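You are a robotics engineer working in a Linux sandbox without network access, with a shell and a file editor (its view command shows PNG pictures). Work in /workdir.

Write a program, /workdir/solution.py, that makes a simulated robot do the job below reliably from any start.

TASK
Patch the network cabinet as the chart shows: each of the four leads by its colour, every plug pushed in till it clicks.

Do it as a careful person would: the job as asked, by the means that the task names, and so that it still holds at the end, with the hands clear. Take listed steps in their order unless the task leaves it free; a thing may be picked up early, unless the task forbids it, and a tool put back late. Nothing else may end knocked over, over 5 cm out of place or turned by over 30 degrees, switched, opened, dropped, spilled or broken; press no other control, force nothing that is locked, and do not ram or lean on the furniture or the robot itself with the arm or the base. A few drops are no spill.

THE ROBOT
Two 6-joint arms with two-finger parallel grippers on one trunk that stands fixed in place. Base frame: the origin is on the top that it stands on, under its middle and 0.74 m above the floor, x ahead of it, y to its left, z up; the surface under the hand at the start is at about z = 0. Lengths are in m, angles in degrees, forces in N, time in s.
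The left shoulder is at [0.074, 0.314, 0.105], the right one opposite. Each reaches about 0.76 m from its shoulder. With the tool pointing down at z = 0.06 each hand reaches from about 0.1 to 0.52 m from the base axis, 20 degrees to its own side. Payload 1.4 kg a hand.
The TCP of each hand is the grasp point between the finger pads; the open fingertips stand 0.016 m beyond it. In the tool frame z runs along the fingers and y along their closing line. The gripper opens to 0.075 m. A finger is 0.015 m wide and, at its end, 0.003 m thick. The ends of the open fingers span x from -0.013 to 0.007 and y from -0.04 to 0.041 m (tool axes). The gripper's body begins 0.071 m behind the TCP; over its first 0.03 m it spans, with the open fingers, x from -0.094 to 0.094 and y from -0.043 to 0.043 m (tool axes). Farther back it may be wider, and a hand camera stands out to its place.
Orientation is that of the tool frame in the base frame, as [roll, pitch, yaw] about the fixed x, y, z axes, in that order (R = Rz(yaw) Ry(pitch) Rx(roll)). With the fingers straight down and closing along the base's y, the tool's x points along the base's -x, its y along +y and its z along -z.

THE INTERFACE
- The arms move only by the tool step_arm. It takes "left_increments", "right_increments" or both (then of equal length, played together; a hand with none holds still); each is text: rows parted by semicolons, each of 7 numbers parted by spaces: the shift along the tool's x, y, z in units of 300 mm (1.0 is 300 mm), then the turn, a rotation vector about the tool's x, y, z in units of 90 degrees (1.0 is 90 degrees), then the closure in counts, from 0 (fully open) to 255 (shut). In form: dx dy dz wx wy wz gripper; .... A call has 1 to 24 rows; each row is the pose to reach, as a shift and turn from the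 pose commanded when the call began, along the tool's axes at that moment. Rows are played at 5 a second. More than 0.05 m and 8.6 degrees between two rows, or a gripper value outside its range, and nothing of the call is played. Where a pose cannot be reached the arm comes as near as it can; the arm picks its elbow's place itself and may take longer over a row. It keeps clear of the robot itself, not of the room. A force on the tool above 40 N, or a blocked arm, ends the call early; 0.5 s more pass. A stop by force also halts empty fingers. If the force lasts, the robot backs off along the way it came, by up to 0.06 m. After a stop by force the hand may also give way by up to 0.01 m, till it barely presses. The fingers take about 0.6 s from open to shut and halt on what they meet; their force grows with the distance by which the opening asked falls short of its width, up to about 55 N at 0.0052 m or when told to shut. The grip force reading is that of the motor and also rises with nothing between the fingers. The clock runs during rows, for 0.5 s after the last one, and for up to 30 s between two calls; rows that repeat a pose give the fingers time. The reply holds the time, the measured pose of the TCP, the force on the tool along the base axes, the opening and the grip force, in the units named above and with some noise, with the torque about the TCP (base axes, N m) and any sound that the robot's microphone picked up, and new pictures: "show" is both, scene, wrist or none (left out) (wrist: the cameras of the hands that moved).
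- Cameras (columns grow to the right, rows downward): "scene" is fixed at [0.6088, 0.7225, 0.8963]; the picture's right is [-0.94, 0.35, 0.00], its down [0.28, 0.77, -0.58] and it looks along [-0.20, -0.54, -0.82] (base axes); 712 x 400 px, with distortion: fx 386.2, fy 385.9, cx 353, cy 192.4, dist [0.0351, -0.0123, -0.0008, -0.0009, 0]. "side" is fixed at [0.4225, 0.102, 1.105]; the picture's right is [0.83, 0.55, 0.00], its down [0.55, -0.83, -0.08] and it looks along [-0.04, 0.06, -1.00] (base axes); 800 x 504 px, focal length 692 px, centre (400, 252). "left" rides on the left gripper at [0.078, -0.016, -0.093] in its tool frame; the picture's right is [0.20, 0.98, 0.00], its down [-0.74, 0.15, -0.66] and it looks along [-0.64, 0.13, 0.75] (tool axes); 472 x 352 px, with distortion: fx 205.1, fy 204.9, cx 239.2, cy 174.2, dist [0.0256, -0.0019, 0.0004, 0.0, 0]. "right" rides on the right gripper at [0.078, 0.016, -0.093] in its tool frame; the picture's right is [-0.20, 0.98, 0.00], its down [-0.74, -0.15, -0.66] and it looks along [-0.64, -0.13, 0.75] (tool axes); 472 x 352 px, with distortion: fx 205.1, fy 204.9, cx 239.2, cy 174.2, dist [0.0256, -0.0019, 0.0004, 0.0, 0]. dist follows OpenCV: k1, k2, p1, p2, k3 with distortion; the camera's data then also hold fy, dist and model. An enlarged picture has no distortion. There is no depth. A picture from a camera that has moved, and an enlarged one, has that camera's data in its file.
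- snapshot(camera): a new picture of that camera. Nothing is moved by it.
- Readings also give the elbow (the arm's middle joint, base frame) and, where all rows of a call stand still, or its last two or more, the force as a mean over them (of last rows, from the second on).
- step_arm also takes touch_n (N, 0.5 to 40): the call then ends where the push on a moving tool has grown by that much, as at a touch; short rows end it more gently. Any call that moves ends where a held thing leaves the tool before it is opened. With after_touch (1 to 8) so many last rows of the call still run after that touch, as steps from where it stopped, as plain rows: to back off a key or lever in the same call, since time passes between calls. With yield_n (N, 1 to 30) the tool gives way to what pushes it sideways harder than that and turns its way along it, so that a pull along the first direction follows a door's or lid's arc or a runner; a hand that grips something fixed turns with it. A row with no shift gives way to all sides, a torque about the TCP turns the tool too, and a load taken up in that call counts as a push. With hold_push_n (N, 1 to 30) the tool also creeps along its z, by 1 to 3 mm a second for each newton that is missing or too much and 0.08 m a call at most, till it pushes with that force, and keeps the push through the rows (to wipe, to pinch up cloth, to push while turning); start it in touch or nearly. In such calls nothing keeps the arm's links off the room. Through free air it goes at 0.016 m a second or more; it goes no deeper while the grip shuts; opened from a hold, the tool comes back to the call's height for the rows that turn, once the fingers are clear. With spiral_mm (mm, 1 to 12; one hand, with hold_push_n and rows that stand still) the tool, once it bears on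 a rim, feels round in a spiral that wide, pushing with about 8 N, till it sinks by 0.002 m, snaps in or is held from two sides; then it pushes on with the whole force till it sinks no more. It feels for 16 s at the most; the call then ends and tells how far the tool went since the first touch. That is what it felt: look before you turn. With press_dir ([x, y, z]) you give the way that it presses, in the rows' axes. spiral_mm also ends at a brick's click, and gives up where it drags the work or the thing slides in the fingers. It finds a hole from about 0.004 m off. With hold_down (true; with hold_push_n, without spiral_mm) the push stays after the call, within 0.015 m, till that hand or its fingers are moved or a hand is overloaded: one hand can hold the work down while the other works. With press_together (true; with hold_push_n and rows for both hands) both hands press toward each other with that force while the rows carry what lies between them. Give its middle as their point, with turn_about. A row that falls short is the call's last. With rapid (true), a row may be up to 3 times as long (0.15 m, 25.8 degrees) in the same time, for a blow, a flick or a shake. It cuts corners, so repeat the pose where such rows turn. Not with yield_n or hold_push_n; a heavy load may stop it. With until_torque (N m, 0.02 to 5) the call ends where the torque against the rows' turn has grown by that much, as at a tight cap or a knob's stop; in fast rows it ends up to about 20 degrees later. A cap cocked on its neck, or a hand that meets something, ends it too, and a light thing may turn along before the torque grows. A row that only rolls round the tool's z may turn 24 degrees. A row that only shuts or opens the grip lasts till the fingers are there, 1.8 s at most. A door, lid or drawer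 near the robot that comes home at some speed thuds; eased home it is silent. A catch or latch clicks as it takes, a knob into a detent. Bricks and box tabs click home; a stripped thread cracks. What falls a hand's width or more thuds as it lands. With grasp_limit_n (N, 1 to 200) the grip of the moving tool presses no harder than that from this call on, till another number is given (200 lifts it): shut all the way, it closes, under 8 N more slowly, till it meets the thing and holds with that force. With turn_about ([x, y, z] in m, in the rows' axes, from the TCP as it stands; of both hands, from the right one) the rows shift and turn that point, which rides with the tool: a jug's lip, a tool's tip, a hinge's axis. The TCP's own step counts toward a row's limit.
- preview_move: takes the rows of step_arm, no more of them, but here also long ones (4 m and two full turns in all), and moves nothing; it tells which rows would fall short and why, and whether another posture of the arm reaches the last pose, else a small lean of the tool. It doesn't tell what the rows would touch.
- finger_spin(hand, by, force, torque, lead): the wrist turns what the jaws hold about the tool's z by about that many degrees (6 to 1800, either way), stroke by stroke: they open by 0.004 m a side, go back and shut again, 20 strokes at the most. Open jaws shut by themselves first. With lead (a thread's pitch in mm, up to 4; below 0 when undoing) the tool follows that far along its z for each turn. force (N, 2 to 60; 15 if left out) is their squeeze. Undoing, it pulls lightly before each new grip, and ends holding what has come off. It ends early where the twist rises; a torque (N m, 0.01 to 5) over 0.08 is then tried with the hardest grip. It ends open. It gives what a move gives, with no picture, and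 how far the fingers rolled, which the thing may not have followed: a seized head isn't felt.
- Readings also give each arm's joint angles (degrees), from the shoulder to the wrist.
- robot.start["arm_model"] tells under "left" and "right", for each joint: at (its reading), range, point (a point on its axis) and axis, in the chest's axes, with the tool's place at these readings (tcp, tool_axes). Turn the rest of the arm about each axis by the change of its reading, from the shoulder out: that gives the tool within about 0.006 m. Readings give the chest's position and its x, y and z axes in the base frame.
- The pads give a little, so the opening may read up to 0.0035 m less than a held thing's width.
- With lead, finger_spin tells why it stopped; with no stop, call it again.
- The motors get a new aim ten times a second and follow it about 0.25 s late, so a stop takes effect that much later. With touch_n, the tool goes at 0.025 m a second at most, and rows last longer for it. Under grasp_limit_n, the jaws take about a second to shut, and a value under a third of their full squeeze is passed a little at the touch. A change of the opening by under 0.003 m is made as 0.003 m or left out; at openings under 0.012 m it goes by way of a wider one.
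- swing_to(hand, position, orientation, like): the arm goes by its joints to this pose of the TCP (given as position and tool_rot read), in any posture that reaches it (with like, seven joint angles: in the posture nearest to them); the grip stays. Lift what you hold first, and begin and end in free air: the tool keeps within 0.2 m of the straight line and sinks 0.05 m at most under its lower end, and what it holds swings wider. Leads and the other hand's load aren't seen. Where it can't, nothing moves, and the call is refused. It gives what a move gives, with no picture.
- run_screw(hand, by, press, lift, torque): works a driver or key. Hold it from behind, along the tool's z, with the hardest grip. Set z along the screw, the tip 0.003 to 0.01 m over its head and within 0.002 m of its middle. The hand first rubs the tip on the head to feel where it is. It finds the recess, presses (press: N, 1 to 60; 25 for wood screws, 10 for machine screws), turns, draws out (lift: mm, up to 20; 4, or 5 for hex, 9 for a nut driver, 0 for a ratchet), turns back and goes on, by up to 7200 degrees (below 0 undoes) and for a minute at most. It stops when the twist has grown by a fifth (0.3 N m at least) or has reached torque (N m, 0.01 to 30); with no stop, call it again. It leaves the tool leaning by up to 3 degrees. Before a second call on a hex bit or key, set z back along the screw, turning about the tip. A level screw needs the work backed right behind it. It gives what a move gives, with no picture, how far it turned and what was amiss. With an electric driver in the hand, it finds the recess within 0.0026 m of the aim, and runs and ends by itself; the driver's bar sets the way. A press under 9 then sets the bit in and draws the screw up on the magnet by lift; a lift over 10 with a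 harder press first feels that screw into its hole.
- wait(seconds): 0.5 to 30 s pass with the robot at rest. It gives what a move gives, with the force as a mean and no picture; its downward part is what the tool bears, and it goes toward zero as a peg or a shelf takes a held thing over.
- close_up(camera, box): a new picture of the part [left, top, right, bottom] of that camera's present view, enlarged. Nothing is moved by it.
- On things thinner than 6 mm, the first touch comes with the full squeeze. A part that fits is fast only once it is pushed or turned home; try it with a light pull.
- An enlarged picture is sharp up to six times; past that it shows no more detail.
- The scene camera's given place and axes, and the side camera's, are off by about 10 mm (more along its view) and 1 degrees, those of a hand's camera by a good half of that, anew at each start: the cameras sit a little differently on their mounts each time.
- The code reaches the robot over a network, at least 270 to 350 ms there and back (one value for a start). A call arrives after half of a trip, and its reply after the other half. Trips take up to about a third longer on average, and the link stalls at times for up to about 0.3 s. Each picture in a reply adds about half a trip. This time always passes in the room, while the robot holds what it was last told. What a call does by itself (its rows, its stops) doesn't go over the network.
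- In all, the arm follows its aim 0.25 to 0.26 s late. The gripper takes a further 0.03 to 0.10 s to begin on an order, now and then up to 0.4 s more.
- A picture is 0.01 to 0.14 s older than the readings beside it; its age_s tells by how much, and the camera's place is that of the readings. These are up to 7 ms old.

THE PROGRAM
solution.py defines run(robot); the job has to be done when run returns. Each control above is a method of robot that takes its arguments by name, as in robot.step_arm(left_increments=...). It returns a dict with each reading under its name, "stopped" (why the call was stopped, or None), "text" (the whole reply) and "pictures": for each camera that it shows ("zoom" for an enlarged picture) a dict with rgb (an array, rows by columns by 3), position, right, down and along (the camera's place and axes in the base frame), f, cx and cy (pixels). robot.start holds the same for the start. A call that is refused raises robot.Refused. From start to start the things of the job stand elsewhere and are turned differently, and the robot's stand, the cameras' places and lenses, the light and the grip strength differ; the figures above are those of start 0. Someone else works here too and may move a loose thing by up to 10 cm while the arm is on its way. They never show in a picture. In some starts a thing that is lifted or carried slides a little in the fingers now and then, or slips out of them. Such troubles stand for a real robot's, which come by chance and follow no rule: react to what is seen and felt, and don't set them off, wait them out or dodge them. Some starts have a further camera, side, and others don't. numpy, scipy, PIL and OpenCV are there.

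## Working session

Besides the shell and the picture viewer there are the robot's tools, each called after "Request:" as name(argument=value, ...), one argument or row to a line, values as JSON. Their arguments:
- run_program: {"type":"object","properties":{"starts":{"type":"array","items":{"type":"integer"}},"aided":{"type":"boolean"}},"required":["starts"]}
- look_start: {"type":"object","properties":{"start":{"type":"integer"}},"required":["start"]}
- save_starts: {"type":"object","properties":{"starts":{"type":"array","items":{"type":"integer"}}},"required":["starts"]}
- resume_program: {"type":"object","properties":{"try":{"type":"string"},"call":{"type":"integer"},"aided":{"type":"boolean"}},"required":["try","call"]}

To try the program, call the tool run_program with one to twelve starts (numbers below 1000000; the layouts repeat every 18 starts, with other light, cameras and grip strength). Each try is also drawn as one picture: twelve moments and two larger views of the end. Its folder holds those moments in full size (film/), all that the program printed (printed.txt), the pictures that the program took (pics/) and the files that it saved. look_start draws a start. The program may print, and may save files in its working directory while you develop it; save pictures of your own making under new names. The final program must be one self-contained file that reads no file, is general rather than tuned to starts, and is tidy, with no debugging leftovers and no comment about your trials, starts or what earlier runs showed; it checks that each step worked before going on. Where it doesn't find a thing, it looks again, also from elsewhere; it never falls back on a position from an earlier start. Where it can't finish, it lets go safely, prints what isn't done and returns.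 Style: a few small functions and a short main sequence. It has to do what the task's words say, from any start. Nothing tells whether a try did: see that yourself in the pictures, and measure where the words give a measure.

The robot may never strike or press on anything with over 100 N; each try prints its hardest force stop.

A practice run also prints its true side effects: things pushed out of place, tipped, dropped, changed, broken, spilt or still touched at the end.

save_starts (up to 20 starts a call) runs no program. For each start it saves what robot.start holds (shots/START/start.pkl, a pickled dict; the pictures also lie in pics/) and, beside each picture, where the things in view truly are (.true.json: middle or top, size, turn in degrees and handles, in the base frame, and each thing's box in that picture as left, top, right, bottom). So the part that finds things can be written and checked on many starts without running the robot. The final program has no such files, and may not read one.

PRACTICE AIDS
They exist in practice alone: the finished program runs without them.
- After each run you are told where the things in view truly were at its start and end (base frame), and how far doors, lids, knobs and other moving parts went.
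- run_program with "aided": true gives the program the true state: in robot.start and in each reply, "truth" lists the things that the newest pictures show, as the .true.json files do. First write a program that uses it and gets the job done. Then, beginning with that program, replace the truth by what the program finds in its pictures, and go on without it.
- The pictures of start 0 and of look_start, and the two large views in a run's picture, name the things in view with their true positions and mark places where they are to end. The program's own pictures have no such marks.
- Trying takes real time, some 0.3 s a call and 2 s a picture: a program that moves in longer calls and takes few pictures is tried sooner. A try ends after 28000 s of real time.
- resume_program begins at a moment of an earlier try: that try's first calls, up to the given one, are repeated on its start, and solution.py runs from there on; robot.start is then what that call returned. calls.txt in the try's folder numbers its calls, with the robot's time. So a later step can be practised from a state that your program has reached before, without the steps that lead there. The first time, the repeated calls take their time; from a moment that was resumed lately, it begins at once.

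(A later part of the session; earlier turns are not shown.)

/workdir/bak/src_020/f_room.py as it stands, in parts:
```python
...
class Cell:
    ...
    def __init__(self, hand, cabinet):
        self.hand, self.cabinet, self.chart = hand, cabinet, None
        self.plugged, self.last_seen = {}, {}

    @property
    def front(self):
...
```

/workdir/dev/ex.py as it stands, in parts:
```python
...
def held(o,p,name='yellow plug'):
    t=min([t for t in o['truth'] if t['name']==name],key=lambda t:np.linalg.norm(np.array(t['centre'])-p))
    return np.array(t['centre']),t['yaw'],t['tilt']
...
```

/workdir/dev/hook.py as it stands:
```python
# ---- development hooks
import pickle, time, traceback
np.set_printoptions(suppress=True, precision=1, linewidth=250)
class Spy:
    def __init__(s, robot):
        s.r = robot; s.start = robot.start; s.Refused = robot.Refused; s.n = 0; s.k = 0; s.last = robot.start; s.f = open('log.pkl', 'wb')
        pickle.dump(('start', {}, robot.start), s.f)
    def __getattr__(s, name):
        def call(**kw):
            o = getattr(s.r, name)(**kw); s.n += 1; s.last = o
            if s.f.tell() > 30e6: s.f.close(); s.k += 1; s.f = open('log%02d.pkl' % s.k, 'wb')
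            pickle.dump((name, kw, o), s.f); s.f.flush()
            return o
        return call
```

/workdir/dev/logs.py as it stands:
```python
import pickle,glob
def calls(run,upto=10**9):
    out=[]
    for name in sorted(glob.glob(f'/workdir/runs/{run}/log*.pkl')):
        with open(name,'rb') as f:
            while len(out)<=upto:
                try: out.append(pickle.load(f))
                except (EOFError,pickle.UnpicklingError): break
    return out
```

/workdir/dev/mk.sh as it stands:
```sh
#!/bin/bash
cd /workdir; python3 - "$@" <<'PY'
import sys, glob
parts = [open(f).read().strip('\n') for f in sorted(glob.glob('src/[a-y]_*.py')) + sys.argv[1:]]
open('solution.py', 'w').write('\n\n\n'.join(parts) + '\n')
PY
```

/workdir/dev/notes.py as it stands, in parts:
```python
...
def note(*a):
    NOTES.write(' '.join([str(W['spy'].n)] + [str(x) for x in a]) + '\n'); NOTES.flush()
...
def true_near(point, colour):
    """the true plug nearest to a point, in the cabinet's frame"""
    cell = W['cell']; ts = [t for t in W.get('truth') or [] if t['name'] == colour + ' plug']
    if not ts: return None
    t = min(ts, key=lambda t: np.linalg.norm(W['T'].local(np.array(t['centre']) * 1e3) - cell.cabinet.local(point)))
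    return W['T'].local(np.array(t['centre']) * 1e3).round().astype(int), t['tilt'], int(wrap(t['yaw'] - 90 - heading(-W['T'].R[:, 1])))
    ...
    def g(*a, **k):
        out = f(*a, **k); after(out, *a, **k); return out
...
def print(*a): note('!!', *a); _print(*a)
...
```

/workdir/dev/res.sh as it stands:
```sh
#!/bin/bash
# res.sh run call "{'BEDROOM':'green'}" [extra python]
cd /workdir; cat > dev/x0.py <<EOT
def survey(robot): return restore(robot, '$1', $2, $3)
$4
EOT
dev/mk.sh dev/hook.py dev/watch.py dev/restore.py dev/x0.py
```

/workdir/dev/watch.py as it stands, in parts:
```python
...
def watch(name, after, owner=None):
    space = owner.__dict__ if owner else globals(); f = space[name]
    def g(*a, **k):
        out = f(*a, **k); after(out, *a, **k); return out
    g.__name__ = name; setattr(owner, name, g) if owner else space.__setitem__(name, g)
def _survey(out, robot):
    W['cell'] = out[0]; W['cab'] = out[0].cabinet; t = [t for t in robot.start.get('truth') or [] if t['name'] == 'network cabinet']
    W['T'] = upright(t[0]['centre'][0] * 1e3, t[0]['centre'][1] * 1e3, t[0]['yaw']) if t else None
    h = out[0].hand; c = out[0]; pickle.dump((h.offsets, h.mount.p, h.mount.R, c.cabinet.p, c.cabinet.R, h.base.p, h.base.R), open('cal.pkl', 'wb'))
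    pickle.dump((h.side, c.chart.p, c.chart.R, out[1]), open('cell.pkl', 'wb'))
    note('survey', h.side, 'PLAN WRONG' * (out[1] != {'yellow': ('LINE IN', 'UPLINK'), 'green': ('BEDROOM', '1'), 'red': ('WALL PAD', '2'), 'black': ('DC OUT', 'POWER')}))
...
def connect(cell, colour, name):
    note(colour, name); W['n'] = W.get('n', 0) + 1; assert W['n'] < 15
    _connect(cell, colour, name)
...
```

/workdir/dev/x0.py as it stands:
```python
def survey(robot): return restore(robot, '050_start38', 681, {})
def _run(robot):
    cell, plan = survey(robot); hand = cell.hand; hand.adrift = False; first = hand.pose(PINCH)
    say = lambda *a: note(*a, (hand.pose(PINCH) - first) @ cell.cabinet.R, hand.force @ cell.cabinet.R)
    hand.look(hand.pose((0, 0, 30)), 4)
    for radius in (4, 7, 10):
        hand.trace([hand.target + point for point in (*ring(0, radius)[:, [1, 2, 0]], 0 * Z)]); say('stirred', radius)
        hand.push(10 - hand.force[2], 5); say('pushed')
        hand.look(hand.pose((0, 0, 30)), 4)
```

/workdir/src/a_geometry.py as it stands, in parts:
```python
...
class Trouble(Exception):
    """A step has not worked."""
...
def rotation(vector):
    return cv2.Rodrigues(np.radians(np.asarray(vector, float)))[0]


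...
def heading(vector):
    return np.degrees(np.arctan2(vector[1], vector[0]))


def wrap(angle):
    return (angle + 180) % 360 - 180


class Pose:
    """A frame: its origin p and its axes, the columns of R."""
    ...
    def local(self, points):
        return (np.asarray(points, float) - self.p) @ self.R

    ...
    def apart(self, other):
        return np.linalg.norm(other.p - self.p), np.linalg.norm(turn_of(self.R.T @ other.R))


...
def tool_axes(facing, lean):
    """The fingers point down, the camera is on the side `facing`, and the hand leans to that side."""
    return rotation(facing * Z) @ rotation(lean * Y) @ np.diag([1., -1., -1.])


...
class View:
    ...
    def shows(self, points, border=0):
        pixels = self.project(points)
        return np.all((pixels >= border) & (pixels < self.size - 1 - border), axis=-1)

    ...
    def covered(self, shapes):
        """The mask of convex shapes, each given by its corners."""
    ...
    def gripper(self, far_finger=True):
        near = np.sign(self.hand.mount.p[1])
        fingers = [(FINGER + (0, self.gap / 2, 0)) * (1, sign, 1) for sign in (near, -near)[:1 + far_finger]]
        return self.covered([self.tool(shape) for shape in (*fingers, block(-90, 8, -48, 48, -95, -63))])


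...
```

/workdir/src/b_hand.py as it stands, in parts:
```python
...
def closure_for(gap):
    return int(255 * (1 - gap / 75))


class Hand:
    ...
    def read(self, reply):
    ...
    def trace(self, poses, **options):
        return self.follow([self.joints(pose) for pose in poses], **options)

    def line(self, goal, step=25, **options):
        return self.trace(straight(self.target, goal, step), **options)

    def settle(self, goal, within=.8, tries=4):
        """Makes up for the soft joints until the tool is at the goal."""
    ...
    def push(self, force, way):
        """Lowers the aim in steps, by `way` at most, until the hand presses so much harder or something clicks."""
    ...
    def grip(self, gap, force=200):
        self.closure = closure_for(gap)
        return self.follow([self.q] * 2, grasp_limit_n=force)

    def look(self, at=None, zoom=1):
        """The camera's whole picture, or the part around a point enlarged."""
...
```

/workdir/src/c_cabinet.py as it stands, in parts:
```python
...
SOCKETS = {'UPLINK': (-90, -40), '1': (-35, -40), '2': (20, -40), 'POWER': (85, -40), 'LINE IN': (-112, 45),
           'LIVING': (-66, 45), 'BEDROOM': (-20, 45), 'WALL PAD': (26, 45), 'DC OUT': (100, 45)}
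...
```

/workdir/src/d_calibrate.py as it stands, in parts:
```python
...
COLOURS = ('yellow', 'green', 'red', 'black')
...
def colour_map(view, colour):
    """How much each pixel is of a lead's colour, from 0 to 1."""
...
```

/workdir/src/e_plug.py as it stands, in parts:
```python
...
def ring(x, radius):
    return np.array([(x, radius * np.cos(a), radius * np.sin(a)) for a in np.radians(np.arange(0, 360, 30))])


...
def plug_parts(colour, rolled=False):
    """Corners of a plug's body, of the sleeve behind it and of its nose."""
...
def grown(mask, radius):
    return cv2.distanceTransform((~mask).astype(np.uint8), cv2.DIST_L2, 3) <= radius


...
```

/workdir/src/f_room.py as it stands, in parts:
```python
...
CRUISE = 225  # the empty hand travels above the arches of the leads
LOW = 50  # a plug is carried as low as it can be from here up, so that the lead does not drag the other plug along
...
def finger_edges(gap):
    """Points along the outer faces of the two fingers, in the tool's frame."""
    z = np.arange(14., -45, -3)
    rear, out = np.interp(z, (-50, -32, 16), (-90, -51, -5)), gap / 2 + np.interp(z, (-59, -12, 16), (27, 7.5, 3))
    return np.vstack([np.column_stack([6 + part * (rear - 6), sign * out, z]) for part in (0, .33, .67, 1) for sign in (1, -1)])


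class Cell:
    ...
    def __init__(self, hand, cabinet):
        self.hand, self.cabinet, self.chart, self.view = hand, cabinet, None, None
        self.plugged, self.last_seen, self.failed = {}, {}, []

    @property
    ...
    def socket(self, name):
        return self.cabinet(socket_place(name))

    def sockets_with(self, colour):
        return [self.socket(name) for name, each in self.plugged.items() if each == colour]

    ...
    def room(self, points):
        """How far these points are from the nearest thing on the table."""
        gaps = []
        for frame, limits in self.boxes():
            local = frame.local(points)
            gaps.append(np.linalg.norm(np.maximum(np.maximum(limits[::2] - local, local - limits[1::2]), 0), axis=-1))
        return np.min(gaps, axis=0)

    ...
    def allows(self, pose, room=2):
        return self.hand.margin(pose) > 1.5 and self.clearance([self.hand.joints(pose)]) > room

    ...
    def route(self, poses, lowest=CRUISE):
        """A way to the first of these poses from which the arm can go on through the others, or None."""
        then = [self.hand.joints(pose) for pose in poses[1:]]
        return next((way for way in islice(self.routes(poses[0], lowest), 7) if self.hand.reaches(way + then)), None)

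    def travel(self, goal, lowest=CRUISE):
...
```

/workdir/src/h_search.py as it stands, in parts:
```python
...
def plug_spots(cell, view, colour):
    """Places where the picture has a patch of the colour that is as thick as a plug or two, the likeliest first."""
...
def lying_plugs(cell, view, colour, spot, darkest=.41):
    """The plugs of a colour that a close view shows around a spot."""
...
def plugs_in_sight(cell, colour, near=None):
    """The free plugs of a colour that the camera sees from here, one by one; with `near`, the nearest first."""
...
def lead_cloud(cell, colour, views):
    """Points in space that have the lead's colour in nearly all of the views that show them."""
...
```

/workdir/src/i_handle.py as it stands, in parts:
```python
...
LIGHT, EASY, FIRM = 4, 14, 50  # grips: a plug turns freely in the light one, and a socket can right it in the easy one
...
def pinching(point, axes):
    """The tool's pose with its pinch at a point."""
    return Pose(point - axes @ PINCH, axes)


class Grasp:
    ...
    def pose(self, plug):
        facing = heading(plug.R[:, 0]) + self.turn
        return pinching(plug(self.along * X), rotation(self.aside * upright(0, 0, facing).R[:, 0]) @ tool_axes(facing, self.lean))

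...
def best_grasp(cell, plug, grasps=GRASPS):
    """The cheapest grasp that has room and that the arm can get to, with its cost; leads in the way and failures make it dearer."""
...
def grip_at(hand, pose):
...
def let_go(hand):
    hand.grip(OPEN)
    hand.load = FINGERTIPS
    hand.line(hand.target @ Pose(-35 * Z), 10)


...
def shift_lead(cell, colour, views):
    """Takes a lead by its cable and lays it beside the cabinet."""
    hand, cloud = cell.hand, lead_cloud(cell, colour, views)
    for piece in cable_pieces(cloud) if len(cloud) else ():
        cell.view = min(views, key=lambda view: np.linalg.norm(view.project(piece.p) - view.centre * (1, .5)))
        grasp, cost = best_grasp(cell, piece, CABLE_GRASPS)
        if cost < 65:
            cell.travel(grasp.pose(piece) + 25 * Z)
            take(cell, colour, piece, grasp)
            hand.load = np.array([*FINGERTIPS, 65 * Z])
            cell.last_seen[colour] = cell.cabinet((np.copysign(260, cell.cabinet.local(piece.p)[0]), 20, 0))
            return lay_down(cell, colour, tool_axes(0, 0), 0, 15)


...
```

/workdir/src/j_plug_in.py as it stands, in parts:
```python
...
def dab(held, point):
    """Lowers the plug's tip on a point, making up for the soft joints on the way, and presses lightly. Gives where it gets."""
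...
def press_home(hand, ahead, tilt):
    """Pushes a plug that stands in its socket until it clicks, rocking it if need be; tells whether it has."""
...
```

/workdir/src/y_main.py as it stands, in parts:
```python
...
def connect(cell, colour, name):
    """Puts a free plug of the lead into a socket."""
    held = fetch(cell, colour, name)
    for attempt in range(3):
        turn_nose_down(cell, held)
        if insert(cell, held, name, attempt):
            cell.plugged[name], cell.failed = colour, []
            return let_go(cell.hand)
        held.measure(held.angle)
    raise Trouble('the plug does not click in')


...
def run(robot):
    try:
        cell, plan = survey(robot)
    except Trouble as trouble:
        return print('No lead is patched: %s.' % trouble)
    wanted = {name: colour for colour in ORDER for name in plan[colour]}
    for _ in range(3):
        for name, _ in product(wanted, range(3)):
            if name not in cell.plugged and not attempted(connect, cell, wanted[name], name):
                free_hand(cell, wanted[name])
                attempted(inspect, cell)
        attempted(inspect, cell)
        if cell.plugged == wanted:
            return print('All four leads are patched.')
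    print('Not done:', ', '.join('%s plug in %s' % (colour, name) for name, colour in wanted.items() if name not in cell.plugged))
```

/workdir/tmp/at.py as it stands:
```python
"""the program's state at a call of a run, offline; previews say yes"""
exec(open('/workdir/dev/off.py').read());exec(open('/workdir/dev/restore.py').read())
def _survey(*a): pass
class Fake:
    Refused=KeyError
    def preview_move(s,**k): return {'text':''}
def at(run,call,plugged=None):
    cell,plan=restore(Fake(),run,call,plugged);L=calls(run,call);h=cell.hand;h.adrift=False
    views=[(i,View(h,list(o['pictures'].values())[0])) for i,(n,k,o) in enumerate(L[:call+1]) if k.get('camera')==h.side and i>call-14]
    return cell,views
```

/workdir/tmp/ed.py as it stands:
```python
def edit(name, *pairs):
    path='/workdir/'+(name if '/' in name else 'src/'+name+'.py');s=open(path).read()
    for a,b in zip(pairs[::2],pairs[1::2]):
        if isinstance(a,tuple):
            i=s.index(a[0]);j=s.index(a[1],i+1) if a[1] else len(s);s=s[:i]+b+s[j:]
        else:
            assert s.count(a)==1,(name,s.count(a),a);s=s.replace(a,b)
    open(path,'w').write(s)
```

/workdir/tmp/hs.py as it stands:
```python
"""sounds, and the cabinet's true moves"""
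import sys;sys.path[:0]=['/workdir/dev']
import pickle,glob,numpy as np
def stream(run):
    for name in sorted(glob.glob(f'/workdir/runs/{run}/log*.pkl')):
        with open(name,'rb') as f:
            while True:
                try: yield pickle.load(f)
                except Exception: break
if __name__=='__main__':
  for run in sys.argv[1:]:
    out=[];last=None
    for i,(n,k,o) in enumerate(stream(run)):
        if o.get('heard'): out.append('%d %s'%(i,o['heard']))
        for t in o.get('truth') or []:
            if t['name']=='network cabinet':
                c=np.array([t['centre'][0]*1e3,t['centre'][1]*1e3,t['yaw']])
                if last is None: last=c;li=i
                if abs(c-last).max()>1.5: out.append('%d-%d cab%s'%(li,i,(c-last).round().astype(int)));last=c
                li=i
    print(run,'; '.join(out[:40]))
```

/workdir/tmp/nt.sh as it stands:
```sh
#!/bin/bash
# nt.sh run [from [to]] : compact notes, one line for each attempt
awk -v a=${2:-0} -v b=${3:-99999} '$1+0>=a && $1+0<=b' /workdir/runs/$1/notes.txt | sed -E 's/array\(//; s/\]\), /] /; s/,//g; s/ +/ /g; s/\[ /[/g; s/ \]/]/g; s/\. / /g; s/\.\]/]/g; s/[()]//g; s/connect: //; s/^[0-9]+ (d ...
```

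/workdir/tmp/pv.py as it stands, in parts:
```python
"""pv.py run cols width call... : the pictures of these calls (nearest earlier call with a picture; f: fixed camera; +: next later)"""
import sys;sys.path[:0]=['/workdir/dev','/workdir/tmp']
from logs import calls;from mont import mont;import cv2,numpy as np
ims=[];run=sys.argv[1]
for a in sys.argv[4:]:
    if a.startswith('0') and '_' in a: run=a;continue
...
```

View /workdir/tmp/m.png

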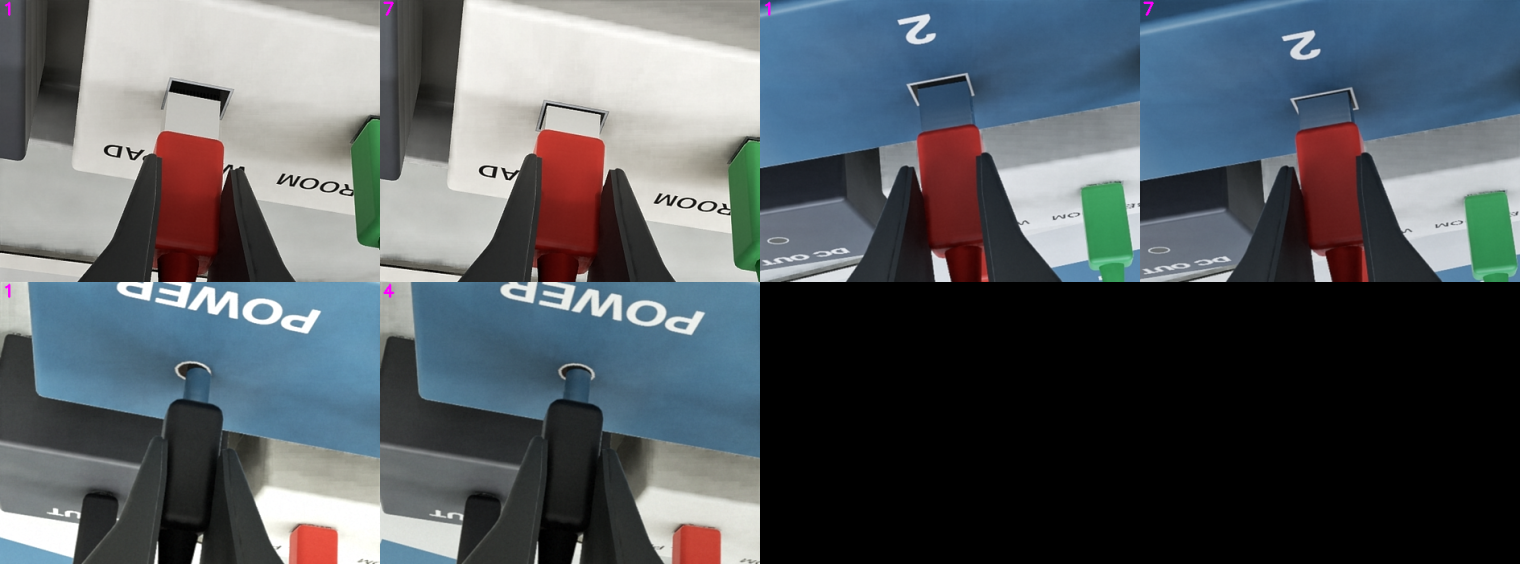

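```bash
cd /workdir && cat > tmp/e60.py <<'EOF'
import sys;sys.path[:0]=['/workdir/tmp']
from ed import edit
edit('j_plug_in',
'''def raise_tip(held, height):''',
'''def enters(held, point):
    """Dabs at a point of a box's top and tells whether the tip sinks in. On the mouth's edge it sinks a little and is stirred."""
    hand = held.hand
    raise_tip(held, point[2] + 13)
    if .7 < point[2] - dab(held, point)[2] < SUNK:
        hand.trace([hand.target + step for step in (*np.roll(ring(0, 7), -1, axis=1), 0 * Z)])
        hand.push(11 - hand.force[2], 5)
    return point[2] - hand.pose(held.tip)[2] >= SUNK


def raise_tip(held, height):''',
'''PROBES = ''','''SUNK = 1.9  # from this depth on the tip is in the mouth
PROBES = ''',
('''    for forth, aside in PROBES:''','''    raise_tip(held, mouth[2] + 20)'''),
'''    if any(enters(held, mouth + forth * ahead + aside * np.cross(Z, ahead)) for forth, aside in PROBES):
        if press_home(hand, ahead, tilt):
            return True
        hand.grip(0, FIRM)
''',
'''    raise_tip(held, mouth[2] + 20)
    return False
''','''    raise_tip(held, mouth[2] + 20)
    return False


def withdraw(cell):
    """Lets go of a plug in its socket. A hand that has turned toward the other leads turns back from under their arches."""
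    let_go(cell.hand)
    here = cell.hand.target
    turn = wrap(heading(here.R[:, 0]) - cell.front)
    if abs(turn) > 20 and any(turn * (SOCKETS[name][0] - cell.cabinet.local(here.p)[0]) > 0 for name in cell.plugged):
        cell.travel(Pose(here.p, rotation(-turn * Z) @ here.R), 0)
''')
edit('y_main','return let_go(cell.hand)','return withdraw(cell)')
edit('f_room','way = self.route([goal], lowest)\n','way = self.route([goal], lowest) or lowest > LOW and (self.route([goal], (lowest + LOW) // 2) or self.route([goal], LOW))\n')
edit('h_search',
('''    mask = np.max([colour_map(view, colour) for colour in COLOURS], axis=0) * ~view.gripper()''','''    return lambda points'''),
'''    shades = [colour_map(view, colour) * ~view.gripper() for colour in COLOURS]
    if own:
        region = grown(view.covered([own(part) for part in (*plug_parts('red'), np.vstack([ring(-14, 4), ring(-38, 4)]))]), 2)
        shade = max(shades, key=lambda each: each[region].sum())
        shade *= ~region / 2
    mask = np.max(shades, axis=0)
''',
'''lay under leads, other than the plug `own`, at the last look.''','''lay under leads at the last look. Of the plug `own`, only the cable counts, by half.''')
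edit('i_handle',
'''        return cell.room(pose(finger_edges(self.gap))).min() > self.room and cell.allows(pose, -5) and cell.allows(pose + 25 * Z)
''','''        """Whether the fingers have room all the way from open to shut, so that no wall is between them."""
        edges = np.vstack([finger_edges(gap) for gap in range(self.gap, 0, -5)])
        return cell.room(pose(edges)).min() > self.room and cell.allows(pose, -5) and cell.allows(above(pose))
''',
'''class Grasp:''','''def above(pose):
    """The pose from which the fingers come down to a grasp."""
    return (pose + 14 * Z) @ Pose(-12 * Z)


class Grasp:''',
'''HOLDS = ((-6, OPEN, 0), (-6, 21, 4), (8, OPEN, 4), (8, 21, 8), (20, 20, 16), (-27, 21, 12), (-27, 14, 18))  # place along the plug, gap, cost
''','''HOLDS = ((-6, OPEN, 0), (-6, 21, 4), (8, OPEN, 4), (8, 21, 8), (20, 20, 16), (-27, 21, 12), (-27, 14, 18),
         (-31, 9, 30))  # place along the plug, gap and cost
''',
'250 * covered','500 * covered',
'cell.route([pose + 25 * Z, pose], LOW)','cell.route([above(pose), pose], LOW)',
('''        hover = pose + 35 * Z if''','''        cell.last_seen[colour] = plug.p'''),
'''        cell.failed.append(pose)
        hover = pose + 35 * Z if cell.allows(pose + 35 * Z) and cell.route([pose + 35 * Z], LOW) else above(pose)
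        cell.travel(hover, CRUISE if hand.pose.apart(hover)[0] > 40 else 0)
        plug = next(plugs_in_sight(cell, colour, plug.p), None)
        if not plug:
            raise Trouble('the plug is no longer where it was')
''',
'''            raise Trouble('the plug cannot be reached')
''','''            raise Trouble('the plug cannot be reached')
        cell.failed.pop()
''',
'cell.travel(pose + 25 * Z, 0)','cell.travel(above(pose), 0)',
'''    if not .8 < hand.gap < 19:''','''    if hand.force[2] < -HEAVY:
        hand.line(pose, 5)
        hand.grip(grasp.gap + 3)
        raise Trouble('the fingers have caught something heavier than a lead')
    if not .8 < hand.gap < 19:''',
'''OPEN = 28''','''HEAVY = 9  # N, more than it takes to lift a lead
OPEN = 28''',
'cell.travel(grasp.pose(piece) + 25 * Z)','cell.travel(above(grasp.pose(piece)))')
EOF
python3 tmp/e60.py && dev/mk.sh && python3 tmp/lint.py && cat > tmp/t62.py <<'EOF'
exec(open('/workdir/tmp/at.py').read())
import time
def show(run,call,colour,plugged=None):
    cell,views=at(run,call,plugged);whole=[v for i,v in views if v.f<250][-1];cell.view=whole;found=[]
    for spot in plug_spots(cell,whole,colour)[:3]:
        for i,v in views[::-1]:
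            if v.f>250 and v.shows(spot,40):
                for p in lying_plugs(cell,v,colour,spot):
                    if all(np.linalg.norm(p.p-q)>11 for q in found):
                        found.append(p.p);cell.failed=[]
                        for k in range(3):
                            t=time.time();g,c=best_grasp(cell,p)
                            print(run,call,cell.cabinet.local(p.p),g and (g.turn,g.lean,g.aside,g.along,g.gap,g.room,'cost %.0f %.0f'%(g.cost,c)),'%.1fs'%(time.time()-t))
                            if not g or c<15: break
                            cell.failed.append(g.pose(p))
                break
for a in sys.argv[1:]:
    r,c,k=a.split(':');show(r,int(c),k)
EOF
python3 tmp/t62.py 050_start50:490:yellow 050_start50:217:red 050_start50:212:red 050_start50:307:red 050_start49:279:red 050_start49:438:yellow 050_start41:137:green 050_start41:769:black 050_start36:198:red
```

```text
undefined set() unused {'run'}
050_start50 490 [-159.   -49.6    7.9] None 5.1s
050_start50 217 [286.7  73.6   6.4] (0, 0, 0, -6, 28, 3, 'cost 0 0') 0.5s
050_start50 217 [259.6  39.    5. ] (0, 0, 0, -27, 21, 3, 'cost 47 47') 0.5s
050_start50 217 [259.6  39.    5. ] (180, 0, 0, -27, 21, 3, 'cost 47 47') 0.8s
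050_start50 217 [259.6  39.    5. ] (-14, 0, 0, -6, 28, 3, 'cost 6 49') 1.2s
050_start50 212 [257.6  36.4   8. ] (0, 0, 0, -6, 28, 3, 'cost 0 3') 0.4s
050_start50 212 [282.8  69.   10.4] (0, 0, 0, -6, 28, 3, 'cost 0 0') 0.4s
050_start50 307 [208.8  52.2  10.8] (0, 0, 0, -6, 28, 3, 'cost 0 52') 0.4s
050_start50 307 [208.8  52.2  10.8] (180, 0, 0, -27, 14, 3, 'cost 53 54') 0.8s
050_start50 307 [208.8  52.2  10.8] (0, 0, 0, -27, 14, 3, 'cost 53 54') 1.2s
050_start49 279 [165.4  31.   16.8] (180, -10, 0, 20, 20, 3, 'cost 56 56') 0.7s
050_start49 279 [165.4  31.   16.8] (208, -10, 0, 8, 28, 3, 'cost 55 60') 1.1s
050_start49 279 [165.4  31.   16.8] (0, 6, -8, 20, 20, 3, 'cost 65 65') 1.5s
050_start49 438 [-159.8 -136.6    4.9] (0, 0, 0, 8, 21, 3, 'cost 43 44') 0.4s
050_start49 438 [-159.8 -136.6    4.9] (180, -10, 0, 8, 21, 3, 'cost 48 49') 0.8s
050_start49 438 [-159.8 -136.6    4.9] (-28, 0, 0, -6, 28, 3, 'cost 11 52') 1.2s
050_start49 438 [-138.6 -133.6    5. ] (0, 0, 0, 8, 21, 3, 'cost 43 43') 0.4s
050_start49 438 [-138.6 -133.6    5. ] (28, 0, 8, -6, 28, 3, 'cost 19 52') 0.9s
050_start49 438 [-138.6 -133.6    5. ] (0, 0, 0, 20, 20, 3, 'cost 51 58') 1.1s
050_start41 137 [-174.    24.7   11. ] (166, 0, 0, 8, 28, 3, 'cost 45 45') 0.7s
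050_start41 137 [-174.    24.7   11. ] (0, 6, 8, -6, 21, 0.5, 'cost 43 45') 1.0s
050_start41 137 [-174.    24.7   11. ] (152, 0, 0, -6, 28, 3, 'cost 46 49') 1.3s
050_start36 198 [ 208.1 -138.7    4.9] (0, 0, 0, -6, 28, 3, 'cost 0 0') 0.4s
```

```bash
cd /workdir && cat > tmp/e61.py <<'EOF'
import sys;sys.path[:0]=['/workdir/tmp']
from ed import edit
edit('h_search','Of the plug `own`, only the cable counts, by half.','The plug `own` is left out and its lead counts half.',
 '"""A function that tells what part of some points lay under leads at the last look. ','"""A function that tells what part of some points lay under leads at the last look.\n\n    ',
 'counts half."""','counts half.\n    """')
edit('i_handle',
('def approach(','def grip_at('),
'''def best_plug(cell, colour, near=None):
    """Of the lead's free plugs in sight, the one that is best to take, and its grasp; or None."""
    plugs = (plug for plug in plugs_in_sight(cell, colour, near) if len(cell.failures_near(plug.p)) < 3 + (near is not None))
    choices = [(plug, *best_grasp(cell, plug)) for plug in islice(plugs, 2 - len(cell.sockets_with(colour)))]
    choices = [(cost + np.linalg.norm(plug.p - cell.cabinet.p) / 4 + (near is not None and np.linalg.norm(plug.p - near) / 3), (plug, grasp))
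               for plug, grasp, cost in choices if grasp]
    return min(choices, key=lambda each: each[0])[1] if choices else None


def approach(cell, colour, plug, grasp):
    """Brings the open fingers over a plug. Gives the plug's pose as seen from there, and the grasp."""
    hand = cell.hand
    for attempt in range(5):
        last, pose, hand.closure = plug.p, grasp.pose(plug), closure_for(grasp.gap)
        cell.failed.append(pose)
        hover = pose + 35 * Z if cell.allows(pose + 35 * Z) and cell.route([pose + 35 * Z], LOW) else above(pose)
        cell.travel(hover, CRUISE if hand.pose.apart(hover)[0] > 60 else 0)
        choice = best_plug(cell, colour, last)
        if not choice:
            raise Trouble('the plug is gone or cannot be reached')
        plug, grasp = choice
        cell.failed.pop()
        cell.last_seen[colour] = plug.p
        if np.less(grasp.pose(plug).apart(pose), (9, 20)).all() or attempt > 1 and np.linalg.norm(plug.p - last) < 6:
            return choice
    raise Trouble('the plug does not stay where it is seen')


''',
'''for each in cell.failed
                    if np.linalg.norm(each.p - plug.p) < 45)''','''for each in cell.failures_near(plug.p))''',
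('''        plugs = (plug for plug in plugs_in_sight(cell, colour) if sum''','''    shift_lead(cell, colour, cell'''),
'''        choice = best_plug(cell, colour)
        if choice:
            return choice
''',
'''    anchors, first = cell.sockets_with(colour), len(cell.hand.views)
    for anchor in anchors:
''','''    first = len(cell.hand.views)
    for anchor in cell.sockets_with(colour):
''')
edit('f_room','''    def boxes(self):''','''    def failures_near(self, point):
        return [pose for pose in self.failed if np.linalg.norm(pose.p - point) < 45]

    def boxes(self):''')
EOF
python3 tmp/e61.py && dev/mk.sh && python3 tmp/lint.py; sed -i "s/; assert W\['n'\] < 15/; assert W['n'] < W.get('cap', 15)/" dev/watch.py; dev/res.sh 050_start50 475 "{'BEDROOM':'green','1':'green','WALL PAD':'red','2':'red','LINE IN':'yellow'}" "W['cap']=8"
```

```text
undefined set() unused {'run'}
```

Request:
resume_program(
  try="050_start50",
  call=475,
  aided=true,
)

```text
start 50: the program ran to its end; ended at 739 s after 124 calls; force stops 0; side effects: none; picture: runs/054_start50/film.png
truly, at the start (base frame, m): yellow lead middle [0.233, 0.081, 0.003]; yellow plug middle [0.127, 0.048, 0.006], turned -61.0 degrees; yellow plug middle [0.149, 0.01, 0.006], turned -61.0 degrees; green lead middle [0.216, 0.271, 0.003]; green plug middle [0.132, 0.199, 0.006], turned -38.0 degrees; green plug middle [0.167, 0.172, 0.006], turned -38.0 degrees; red lead middle [0.524, -0.25, 0.003]; red plug middle [0.47, -0.345, 0.006], turned -18.0 degrees; red plug middle [0.512, -0.359, 0.006], turned -18.0 degrees; black lead middle [0.521, -0.344, 0.006]; black plug middle [0.426, -0.399, 0.006], turned -37.0 degrees; black plug middle [0.461, -0.426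, 0.006], turned -37.0 degrees; network cabinet middle [0.349, -0.112, 0.021], turned -71.0 degrees; patch chart middle [0.642, 0.043, 0.133], turned -53.0 degrees
truly, at the end (base frame, m): yellow lead middle [0.375, 0.051, 0.042]; yellow plug middle [0.355, 0.009, 0.056], turned -71.0 degrees; yellow plug middle [0.25, 0.021, 0.007], turned -61.0 degrees; green lead middle [0.364, -0.046, 0.142]; green plug middle [0.3, -0.092, 0.056], turned -71.0 degrees; green plug middle [0.385, -0.079, 0.055], turned -71.0 degrees; red lead middle [0.393, -0.126, 0.087]; red plug middle [0.4, -0.121, 0.055], turned -70.0 degrees; black lead middle [0.437, -0.174, 0.041]; black plug middle [0.383, -0.196, 0.013], turned 28.0 degrees; black plug middle [0.479, -0.302, 0.008], turned 6.0 degrees; network cabinet middle [0.349, -0.112, 0.021], turned -71.0 degrees; patch chart middle [0.642, 0.043, 0.133], turned -53.0 degrees
```

```bash
cd /workdir && V=1 tmp/nt.sh 054_start50; python3 tmp/hs.py 054_start50
```

```text
0 survey right ; 
0 yellow UPLINK; 13 !! the plug is gone or cannot be reached; 
22 inspect 5; 
22 yellow UPLINK; 34 !! the plug is gone or cannot be reached; 
43 inspect 5; 
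43 yellow UPLINK; 55 !! the plug is gone or cannot be reached; 
64 inspect 5; 
64 black DC OUT; 124 CRASH ~~~~~~~~~^^^^^^^^^^^^^^^^;  File "solution.py" line 1650 in true_near;  t = mints key=lambda t: np.linalg.normW['T'].localnp.t['centre'] * 1e3 - cell.cabinet.localpoint;  File "solution.py" line 1650 in <lambda>;  t = mints key=lambda t: np.linalg.normW['T'].localnp.t['centre'] * 1e3 - cell.cabinet.localpoint;  ^^^^^^^^^^^^; AttributeError: 'NoneType' object has no attribute 'local'; ; 
054_start50 
```

```bash
cd /workdir && cat > tmp/e62.py <<'EOF'
import sys;sys.path[:0]=['/workdir/tmp']
from ed import edit
edit('dev/watch.py',"t[0]['yaw']) if t else None","t[0]['yaw']) if t else out[0].cabinet")
edit('f_room','''        self.plugged, self.last_seen, self.failed = {}, {}, []
''','''        self.plugged, self.last_seen = {}, {}
        self.failed, self.shifted = [], 0  # grasps that have failed, and how many of them before the lead was last shifted
''',
'''    def failures_near(self, point):
        return [pose for pose in self.failed if''','''    def failures_near(self, point, first=0):
        return [pose for pose in self.failed[first:] if''')
edit('i_handle','cell.failures_near(plug.p)) < 3','cell.failures_near(plug.p, cell.shifted)) < 3',
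'''    hand, cloud = cell.hand, lead_cloud(cell, colour, views)
''','''    hand, cloud, cell.shifted = cell.hand, lead_cloud(cell, colour, views), len(cell.failed)
''')
edit('y_main','cell.plugged[name], cell.failed = colour, []','cell.plugged[name], cell.failed, cell.shifted = colour, [], 0','product(wanted, range(3))','product(wanted, range(6))')
EOF
python3 tmp/e62.py && dev/mk.sh && python3 tmp/lint.py; dev/res.sh 050_start50 475 "{'BEDROOM':'green','1':'green','WALL PAD':'red','2':'red','LINE IN':'yellow'}" "W['cap']=13"
```

```text
undefined set() unused {'run'}
```

Request:
resume_program(
  try="050_start50",
  call=475,
  aided=true,
)

```text
start 50: the program ran to its end; ended at 1465 s after 723 calls; force stops 0; side effects: none; picture: runs/055_start50/film.png
truly, at the start (base frame, m): yellow lead middle [0.233, 0.081, 0.003]; yellow plug middle [0.127, 0.048, 0.006], turned -61.0 degrees; yellow plug middle [0.149, 0.01, 0.006], turned -61.0 degrees; green lead middle [0.216, 0.271, 0.003]; green plug middle [0.132, 0.199, 0.006], turned -38.0 degrees; green plug middle [0.167, 0.172, 0.006], turned -38.0 degrees; red lead middle [0.524, -0.25, 0.003]; red plug middle [0.47, -0.345, 0.006], turned -18.0 degrees; red plug middle [0.512, -0.359, 0.006], turned -18.0 degrees; black lead middle [0.521, -0.344, 0.006]; black plug middle [0.426, -0.399, 0.006], turned -37.0 degrees; black plug middle [0.461, -0.426, 0.006], turned -37.0 degrees; network cabinet middle [0.349, -0.112, 0.021], turned -71.0 degrees; patch chart middle [0.642, 0.043, 0.133], turned -53.0 degrees
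truly, at the end (base frame, m): yellow lead middle [0.375, 0.051, 0.042]; yellow plug middle [0.355, 0.009, 0.056], turned -71.0 degrees; yellow plug middle [0.25, 0.021, 0.007], turned -57.0 degrees; green lead middle [0.365, -0.044, 0.141]; green plug middle [0.3, -0.091, 0.056], turned -71.0 degrees; green plug middle [0.385, -0.079, 0.055], turned -71.0 degrees; red lead middle [0.396, -0.117, 0.087]; red plug middle [0.4, -0.121, 0.055], turned -70.0 degrees; red plug middle [0.318, -0.144, 0.055], turned 107.0 degrees; black lead middle [0.434, -0.146, 0.075]; black plug middle [0.387, -0.196, 0.013], turned 24.0 degrees; black plug middle [0.425, -0.192, 0.058], turned -71.0 degrees; network cabinet middle [0.349, -0.112, 0.021], turned -71.0 degrees
```

```bash
cd /workdir && V=1 tmp/nt.sh 055_start50; python3 tmp/hs.py 055_start50
```

```text
0 survey right ; 
0 yellow UPLINK; 13 !! the plug is gone or cannot be reached; 
22 inspect 5; 
22 yellow UPLINK; 34 !! the plug is gone or cannot be reached; 
43 inspect 5; 
43 yellow UPLINK; 55 !! the plug is gone or cannot be reached; 
64 inspect 5; 
64 yellow UPLINK; 113 SHIFTED; 113 !! no free plug lay so that it could be taken; 
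122 inspect 5; 
122 yellow UPLINK; 134 !! the plug is gone or cannot be reached; 
143 inspect 5; 
143 yellow UPLINK; 155 !! the plug is gone or cannot be reached; 
164 inspect 5; 
164 black DC OUT; 224 grasp [223 61 5] az 79 cost 5 14 0 0 -6 28 | true [218 62 8] 89 77; 239 held [3.5 -0.8 11.5] 88 | 0+84 err [4 0 -2]; 241 pivot 90 0 50 -4; 254 held [-4.4 -0 16.4] 22 | -4+28 err [4 -3 0]; mouth [-1.1 -0.3 -0.8] lean 22; dab [-0 -1.4 -3.6]; press [-0 1 -7] SNAP; 
283 black POWER; 368 !! the fingers have missed the plug; 
377 inspect 6; 
377 black POWER; 459 !! the fingers have missed the plug; 
468 inspect 6; 
468 black POWER; 535 SHIFTED; 535 !! no free plug lay so that it could be taken; 
544 inspect 6; 
544 black POWER; 623 !! the fingers have missed the plug; 
632 inspect 6; 
632 black POWER; 714 !! the fingers have missed the plug; 
723 inspect 6; 
723 black POWER; 723 CRASH File "solution.py" line 1551 in attempted;  step*arguments;  ~~~~^^^^^^^^^^^^;  File "solution.py" line 1686 in connect;  notecolour name; W['n'] = W.get'n' 0 + 1; assert W['n'] < W.get'cap' 15;  ^^^^^^^^^^^^^^^^^^^^^^^^^; AssertionError; ; 
055_start50 280 snap
```

```bash
cd /workdir && cat tmp/t50.py; python3 tmp/pv.py 055_start50 4 400 9+ 11+ 21 22 70+ 85+ 376 377 050_start50 489 490 302 303
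```

```text
exec(open('/workdir/tmp/at.py').read())
import time
run,colour,a,b=sys.argv[1],sys.argv[2],int(sys.argv[3]),int(sys.argv[4]);plugged=eval(sys.argv[5])
import os;cell,_=at(open(f"runs/{run}/parent").read() if os.path.exists(f"runs/{run}/parent") else run,0,plugged);h=cell.hand;L=calls(run,b);V=[]
for i,(n,k,o) in enumerate(L[:b+1]):
    if h.side+'_position' in o: h.read(o)
    if i>=a and n=='snapshot' and k['camera']==h.side: V.append(View(h,o['pictures'][h.side]))
V=V[:12];t=time.time();cloud=lead_cloud(cell,colour,V);print(len(V),len(cloud),time.time()-t)
P=list(islice(cable_pieces(cloud),14)) if len(cloud) else []
for p in P: print(cell.cabinet.local(p.p).round(),round(wrap(heading(p.R[:,0])-cell.front)),end='; ')
im=np.full((600,960,3),255,np.uint8);l=cell.cabinet.local(cloud)
cv2.rectangle(im,(330,115),(630,305),(0,0,0))
for q in l[np.argsort(l[:,2])]: cv2.circle(im,(int(q[0]+480),int(210-q[1])),2,cv2.applyColorMap(np.uint8([[q[2]*2]]),cv2.COLORMAP_JET)[0,0].tolist(),-1)
ims=[im]
for v in V[:5]:
    im=v.rgb[...,::-1].copy()
    for p in P: cv2.line(im,*[tuple(x) for x in v.project(p([-8*Y,8*Y])).astype(int).tolist()],(255,0,255))
    ims.append(im)
mont(ims,'/workdir/tmp/m.png',3,520)
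```

View /workdir/tmp/m.png

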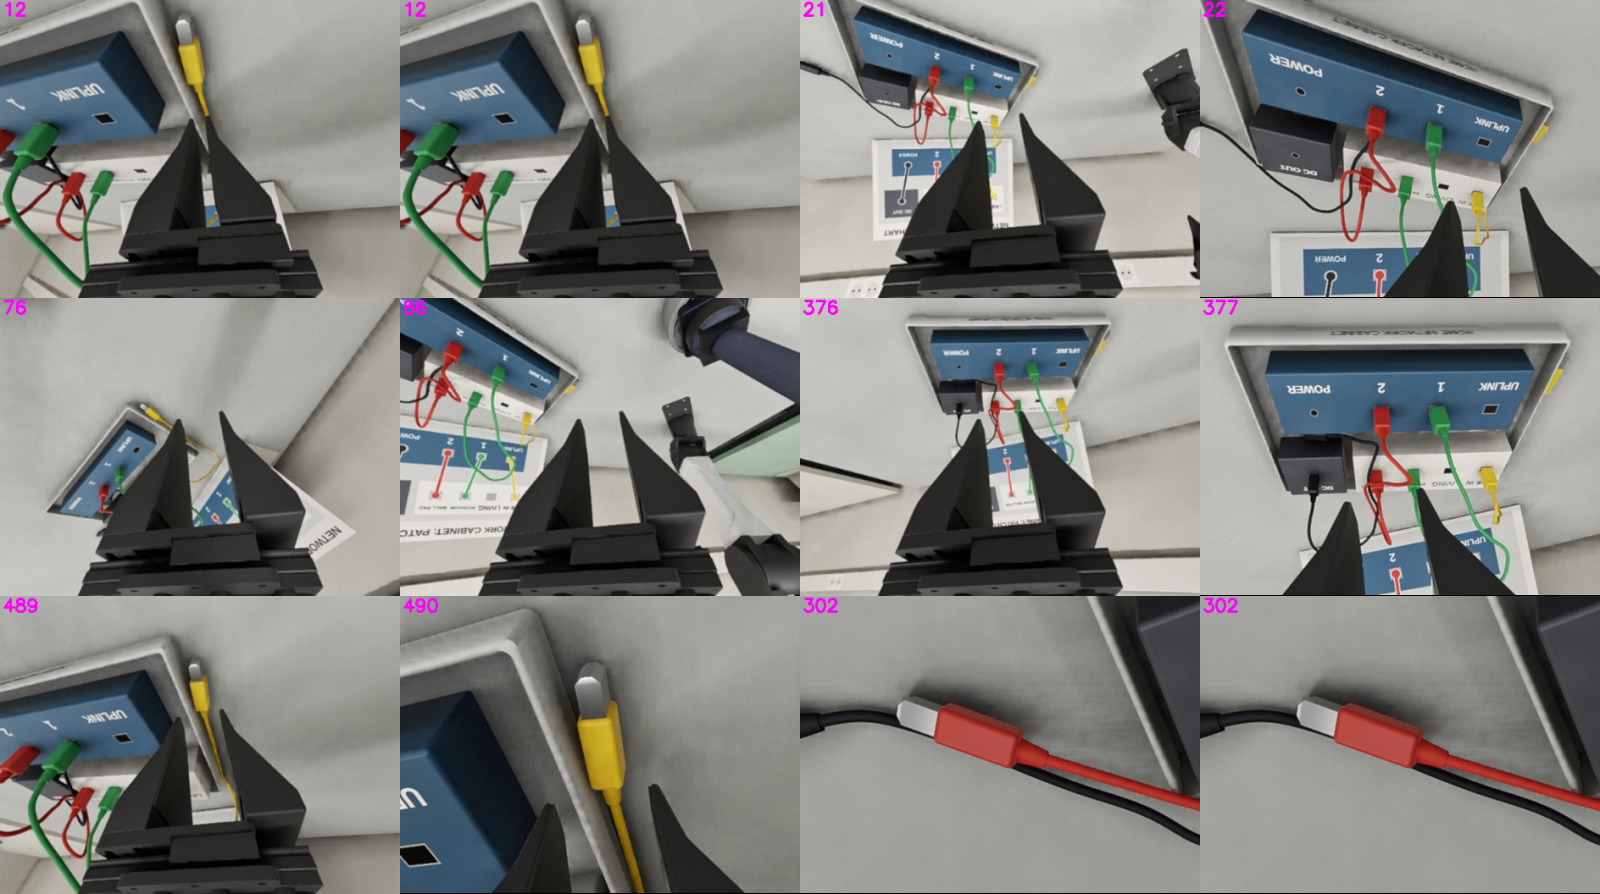

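```bash
cd /workdir && cat > dev/x1.py <<'EOF'
def _run(robot):
    cell, plan = survey(robot); hand = cell.hand
    say = lambda *a: note(*a, cell.cabinet.local(hand.pose((0, 0, 16))), hand.force @ cell.cabinet.R, true_near(cell.cabinet((-170, -50, 6)), 'yellow'))
    plug = Pose(cell.cabinet((-159, -49.6, 7.9)), rotation((cell.front - 6) * Z)); hand.closure = 255
    pose = pinching(plug.p + 11 * Z, tool_axes(cell.front, 0)); out = -cell.cabinet.R[:, 0]
    cell.travel(pose + 30 * Z); hand.line(pose + 14 * Z); hand.settle(pose + 14 * Z); hand.look(plug.p, 2.5); say('over')
    hand.push(6, 20); hand.look(plug.p, 2.5); say('on')
    for k in range(3):
        hand.line(hand.target + 12 * out, 4); hand.look(plug.p, 2.5); say('drawn')
    hand.line(hand.target + 30 * Z); hand.look(plug.p, 2); say('up')
EOF
dev/res.sh 050_start50 475 "{'BEDROOM':'green','1':'green','WALL PAD':'red','2':'red','LINE IN':'yellow'}" "$(cat dev/x1.py)"
```

```text
(no output)
```

Request:
resume_program(
  try="050_start50",
  call=475,
  aided=true,
)

```text
start 50: the program ran to its end; ended at 587 s after 24 calls; force stops 0; side effects: none; picture: runs/056_start50/film.png
truly, at the start (base frame, m): yellow lead middle [0.233, 0.081, 0.003]; yellow plug middle [0.127, 0.048, 0.006], turned -61.0 degrees; yellow plug middle [0.149, 0.01, 0.006], turned -61.0 degrees; green lead middle [0.216, 0.271, 0.003]; green plug middle [0.132, 0.199, 0.006], turned -38.0 degrees; green plug middle [0.167, 0.172, 0.006], turned -38.0 degrees; red lead middle [0.524, -0.25, 0.003]; red plug middle [0.47, -0.345, 0.006], turned -18.0 degrees; red plug middle [0.512, -0.359, 0.006], turned -18.0 degrees; black lead middle [0.521, -0.344, 0.006]; black plug middle [0.426, -0.399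, 0.006], turned -37.0 degrees; black plug middle [0.461, -0.426, 0.006], turned -37.0 degrees; network cabinet middle [0.349, -0.112, 0.021], turned -71.0 degrees; patch chart middle [0.642, 0.043, 0.133], turned -53.0 degrees
truly, at the end (base frame, m): yellow lead middle [0.373, 0.052, 0.042]; yellow plug middle [0.355, 0.009, 0.056], turned -71.0 degrees; yellow plug middle [0.243, 0.041, 0.007], turned -49.0 degrees; green lead middle [0.364, -0.046, 0.142]; green plug middle [0.3, -0.092, 0.056], turned -71.0 degrees; green plug middle [0.385, -0.079, 0.055], turned -71.0 degrees; red lead middle [0.393, -0.126, 0.087]; red plug middle [0.4, -0.121, 0.055], turned -70.0 degrees; red plug middle [0.318, -0.144, 0.055], turned 107.0 degrees; black lead middle [0.437, -0.174, 0.041]; black plug middle [0.383, -0.196, 0.013], turned 28.0 degrees; black plug middle [0.479, -0.302, 0.008], turned 6.0 degrees; network cabinet middle [0.349, -0.112, 0.021], turned -71.0 degrees; patch chart middle [0.642, 0.043, 0.133], turned -53.0 degrees
```

```bash
cd /workdir && cat runs/056*/notes.txt; python3 tmp/pv.py 056_start50 3 380 $(awk 'NR>1{print $1}' runs/056*/notes.txt)
```

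```text
0 survey right 
6 over [-159.4  -51.4   27.6] [ 1.5 -1.8  0.6] (array([-161,  -52,    7]), 90, 10)
16 on [-158.6  -53.9   10.7] [-0.7  2.9  7.5] (array([-161,  -52,    7]), 90, 105)
18 drawn [-164.6  -54.9   11.1] [ 4.3 -2.1  2.8] (array([-164,  -53,    7]), 90, -3)
20 drawn [-173.9  -56.5   11. ] [ 5.  -2.9  4. ] (array([-173,  -54,    8]), 90, -3)
22 drawn [-186.   -56.7   11.3] [ 3.3 -2.2  4. ] (array([-184,  -54,    8]), 90, -8)
24 up [-193.5  -52.    37.7] [-2.8  2.3 -0.6] (array([-182,  -52,    7]), 90, 22)
```

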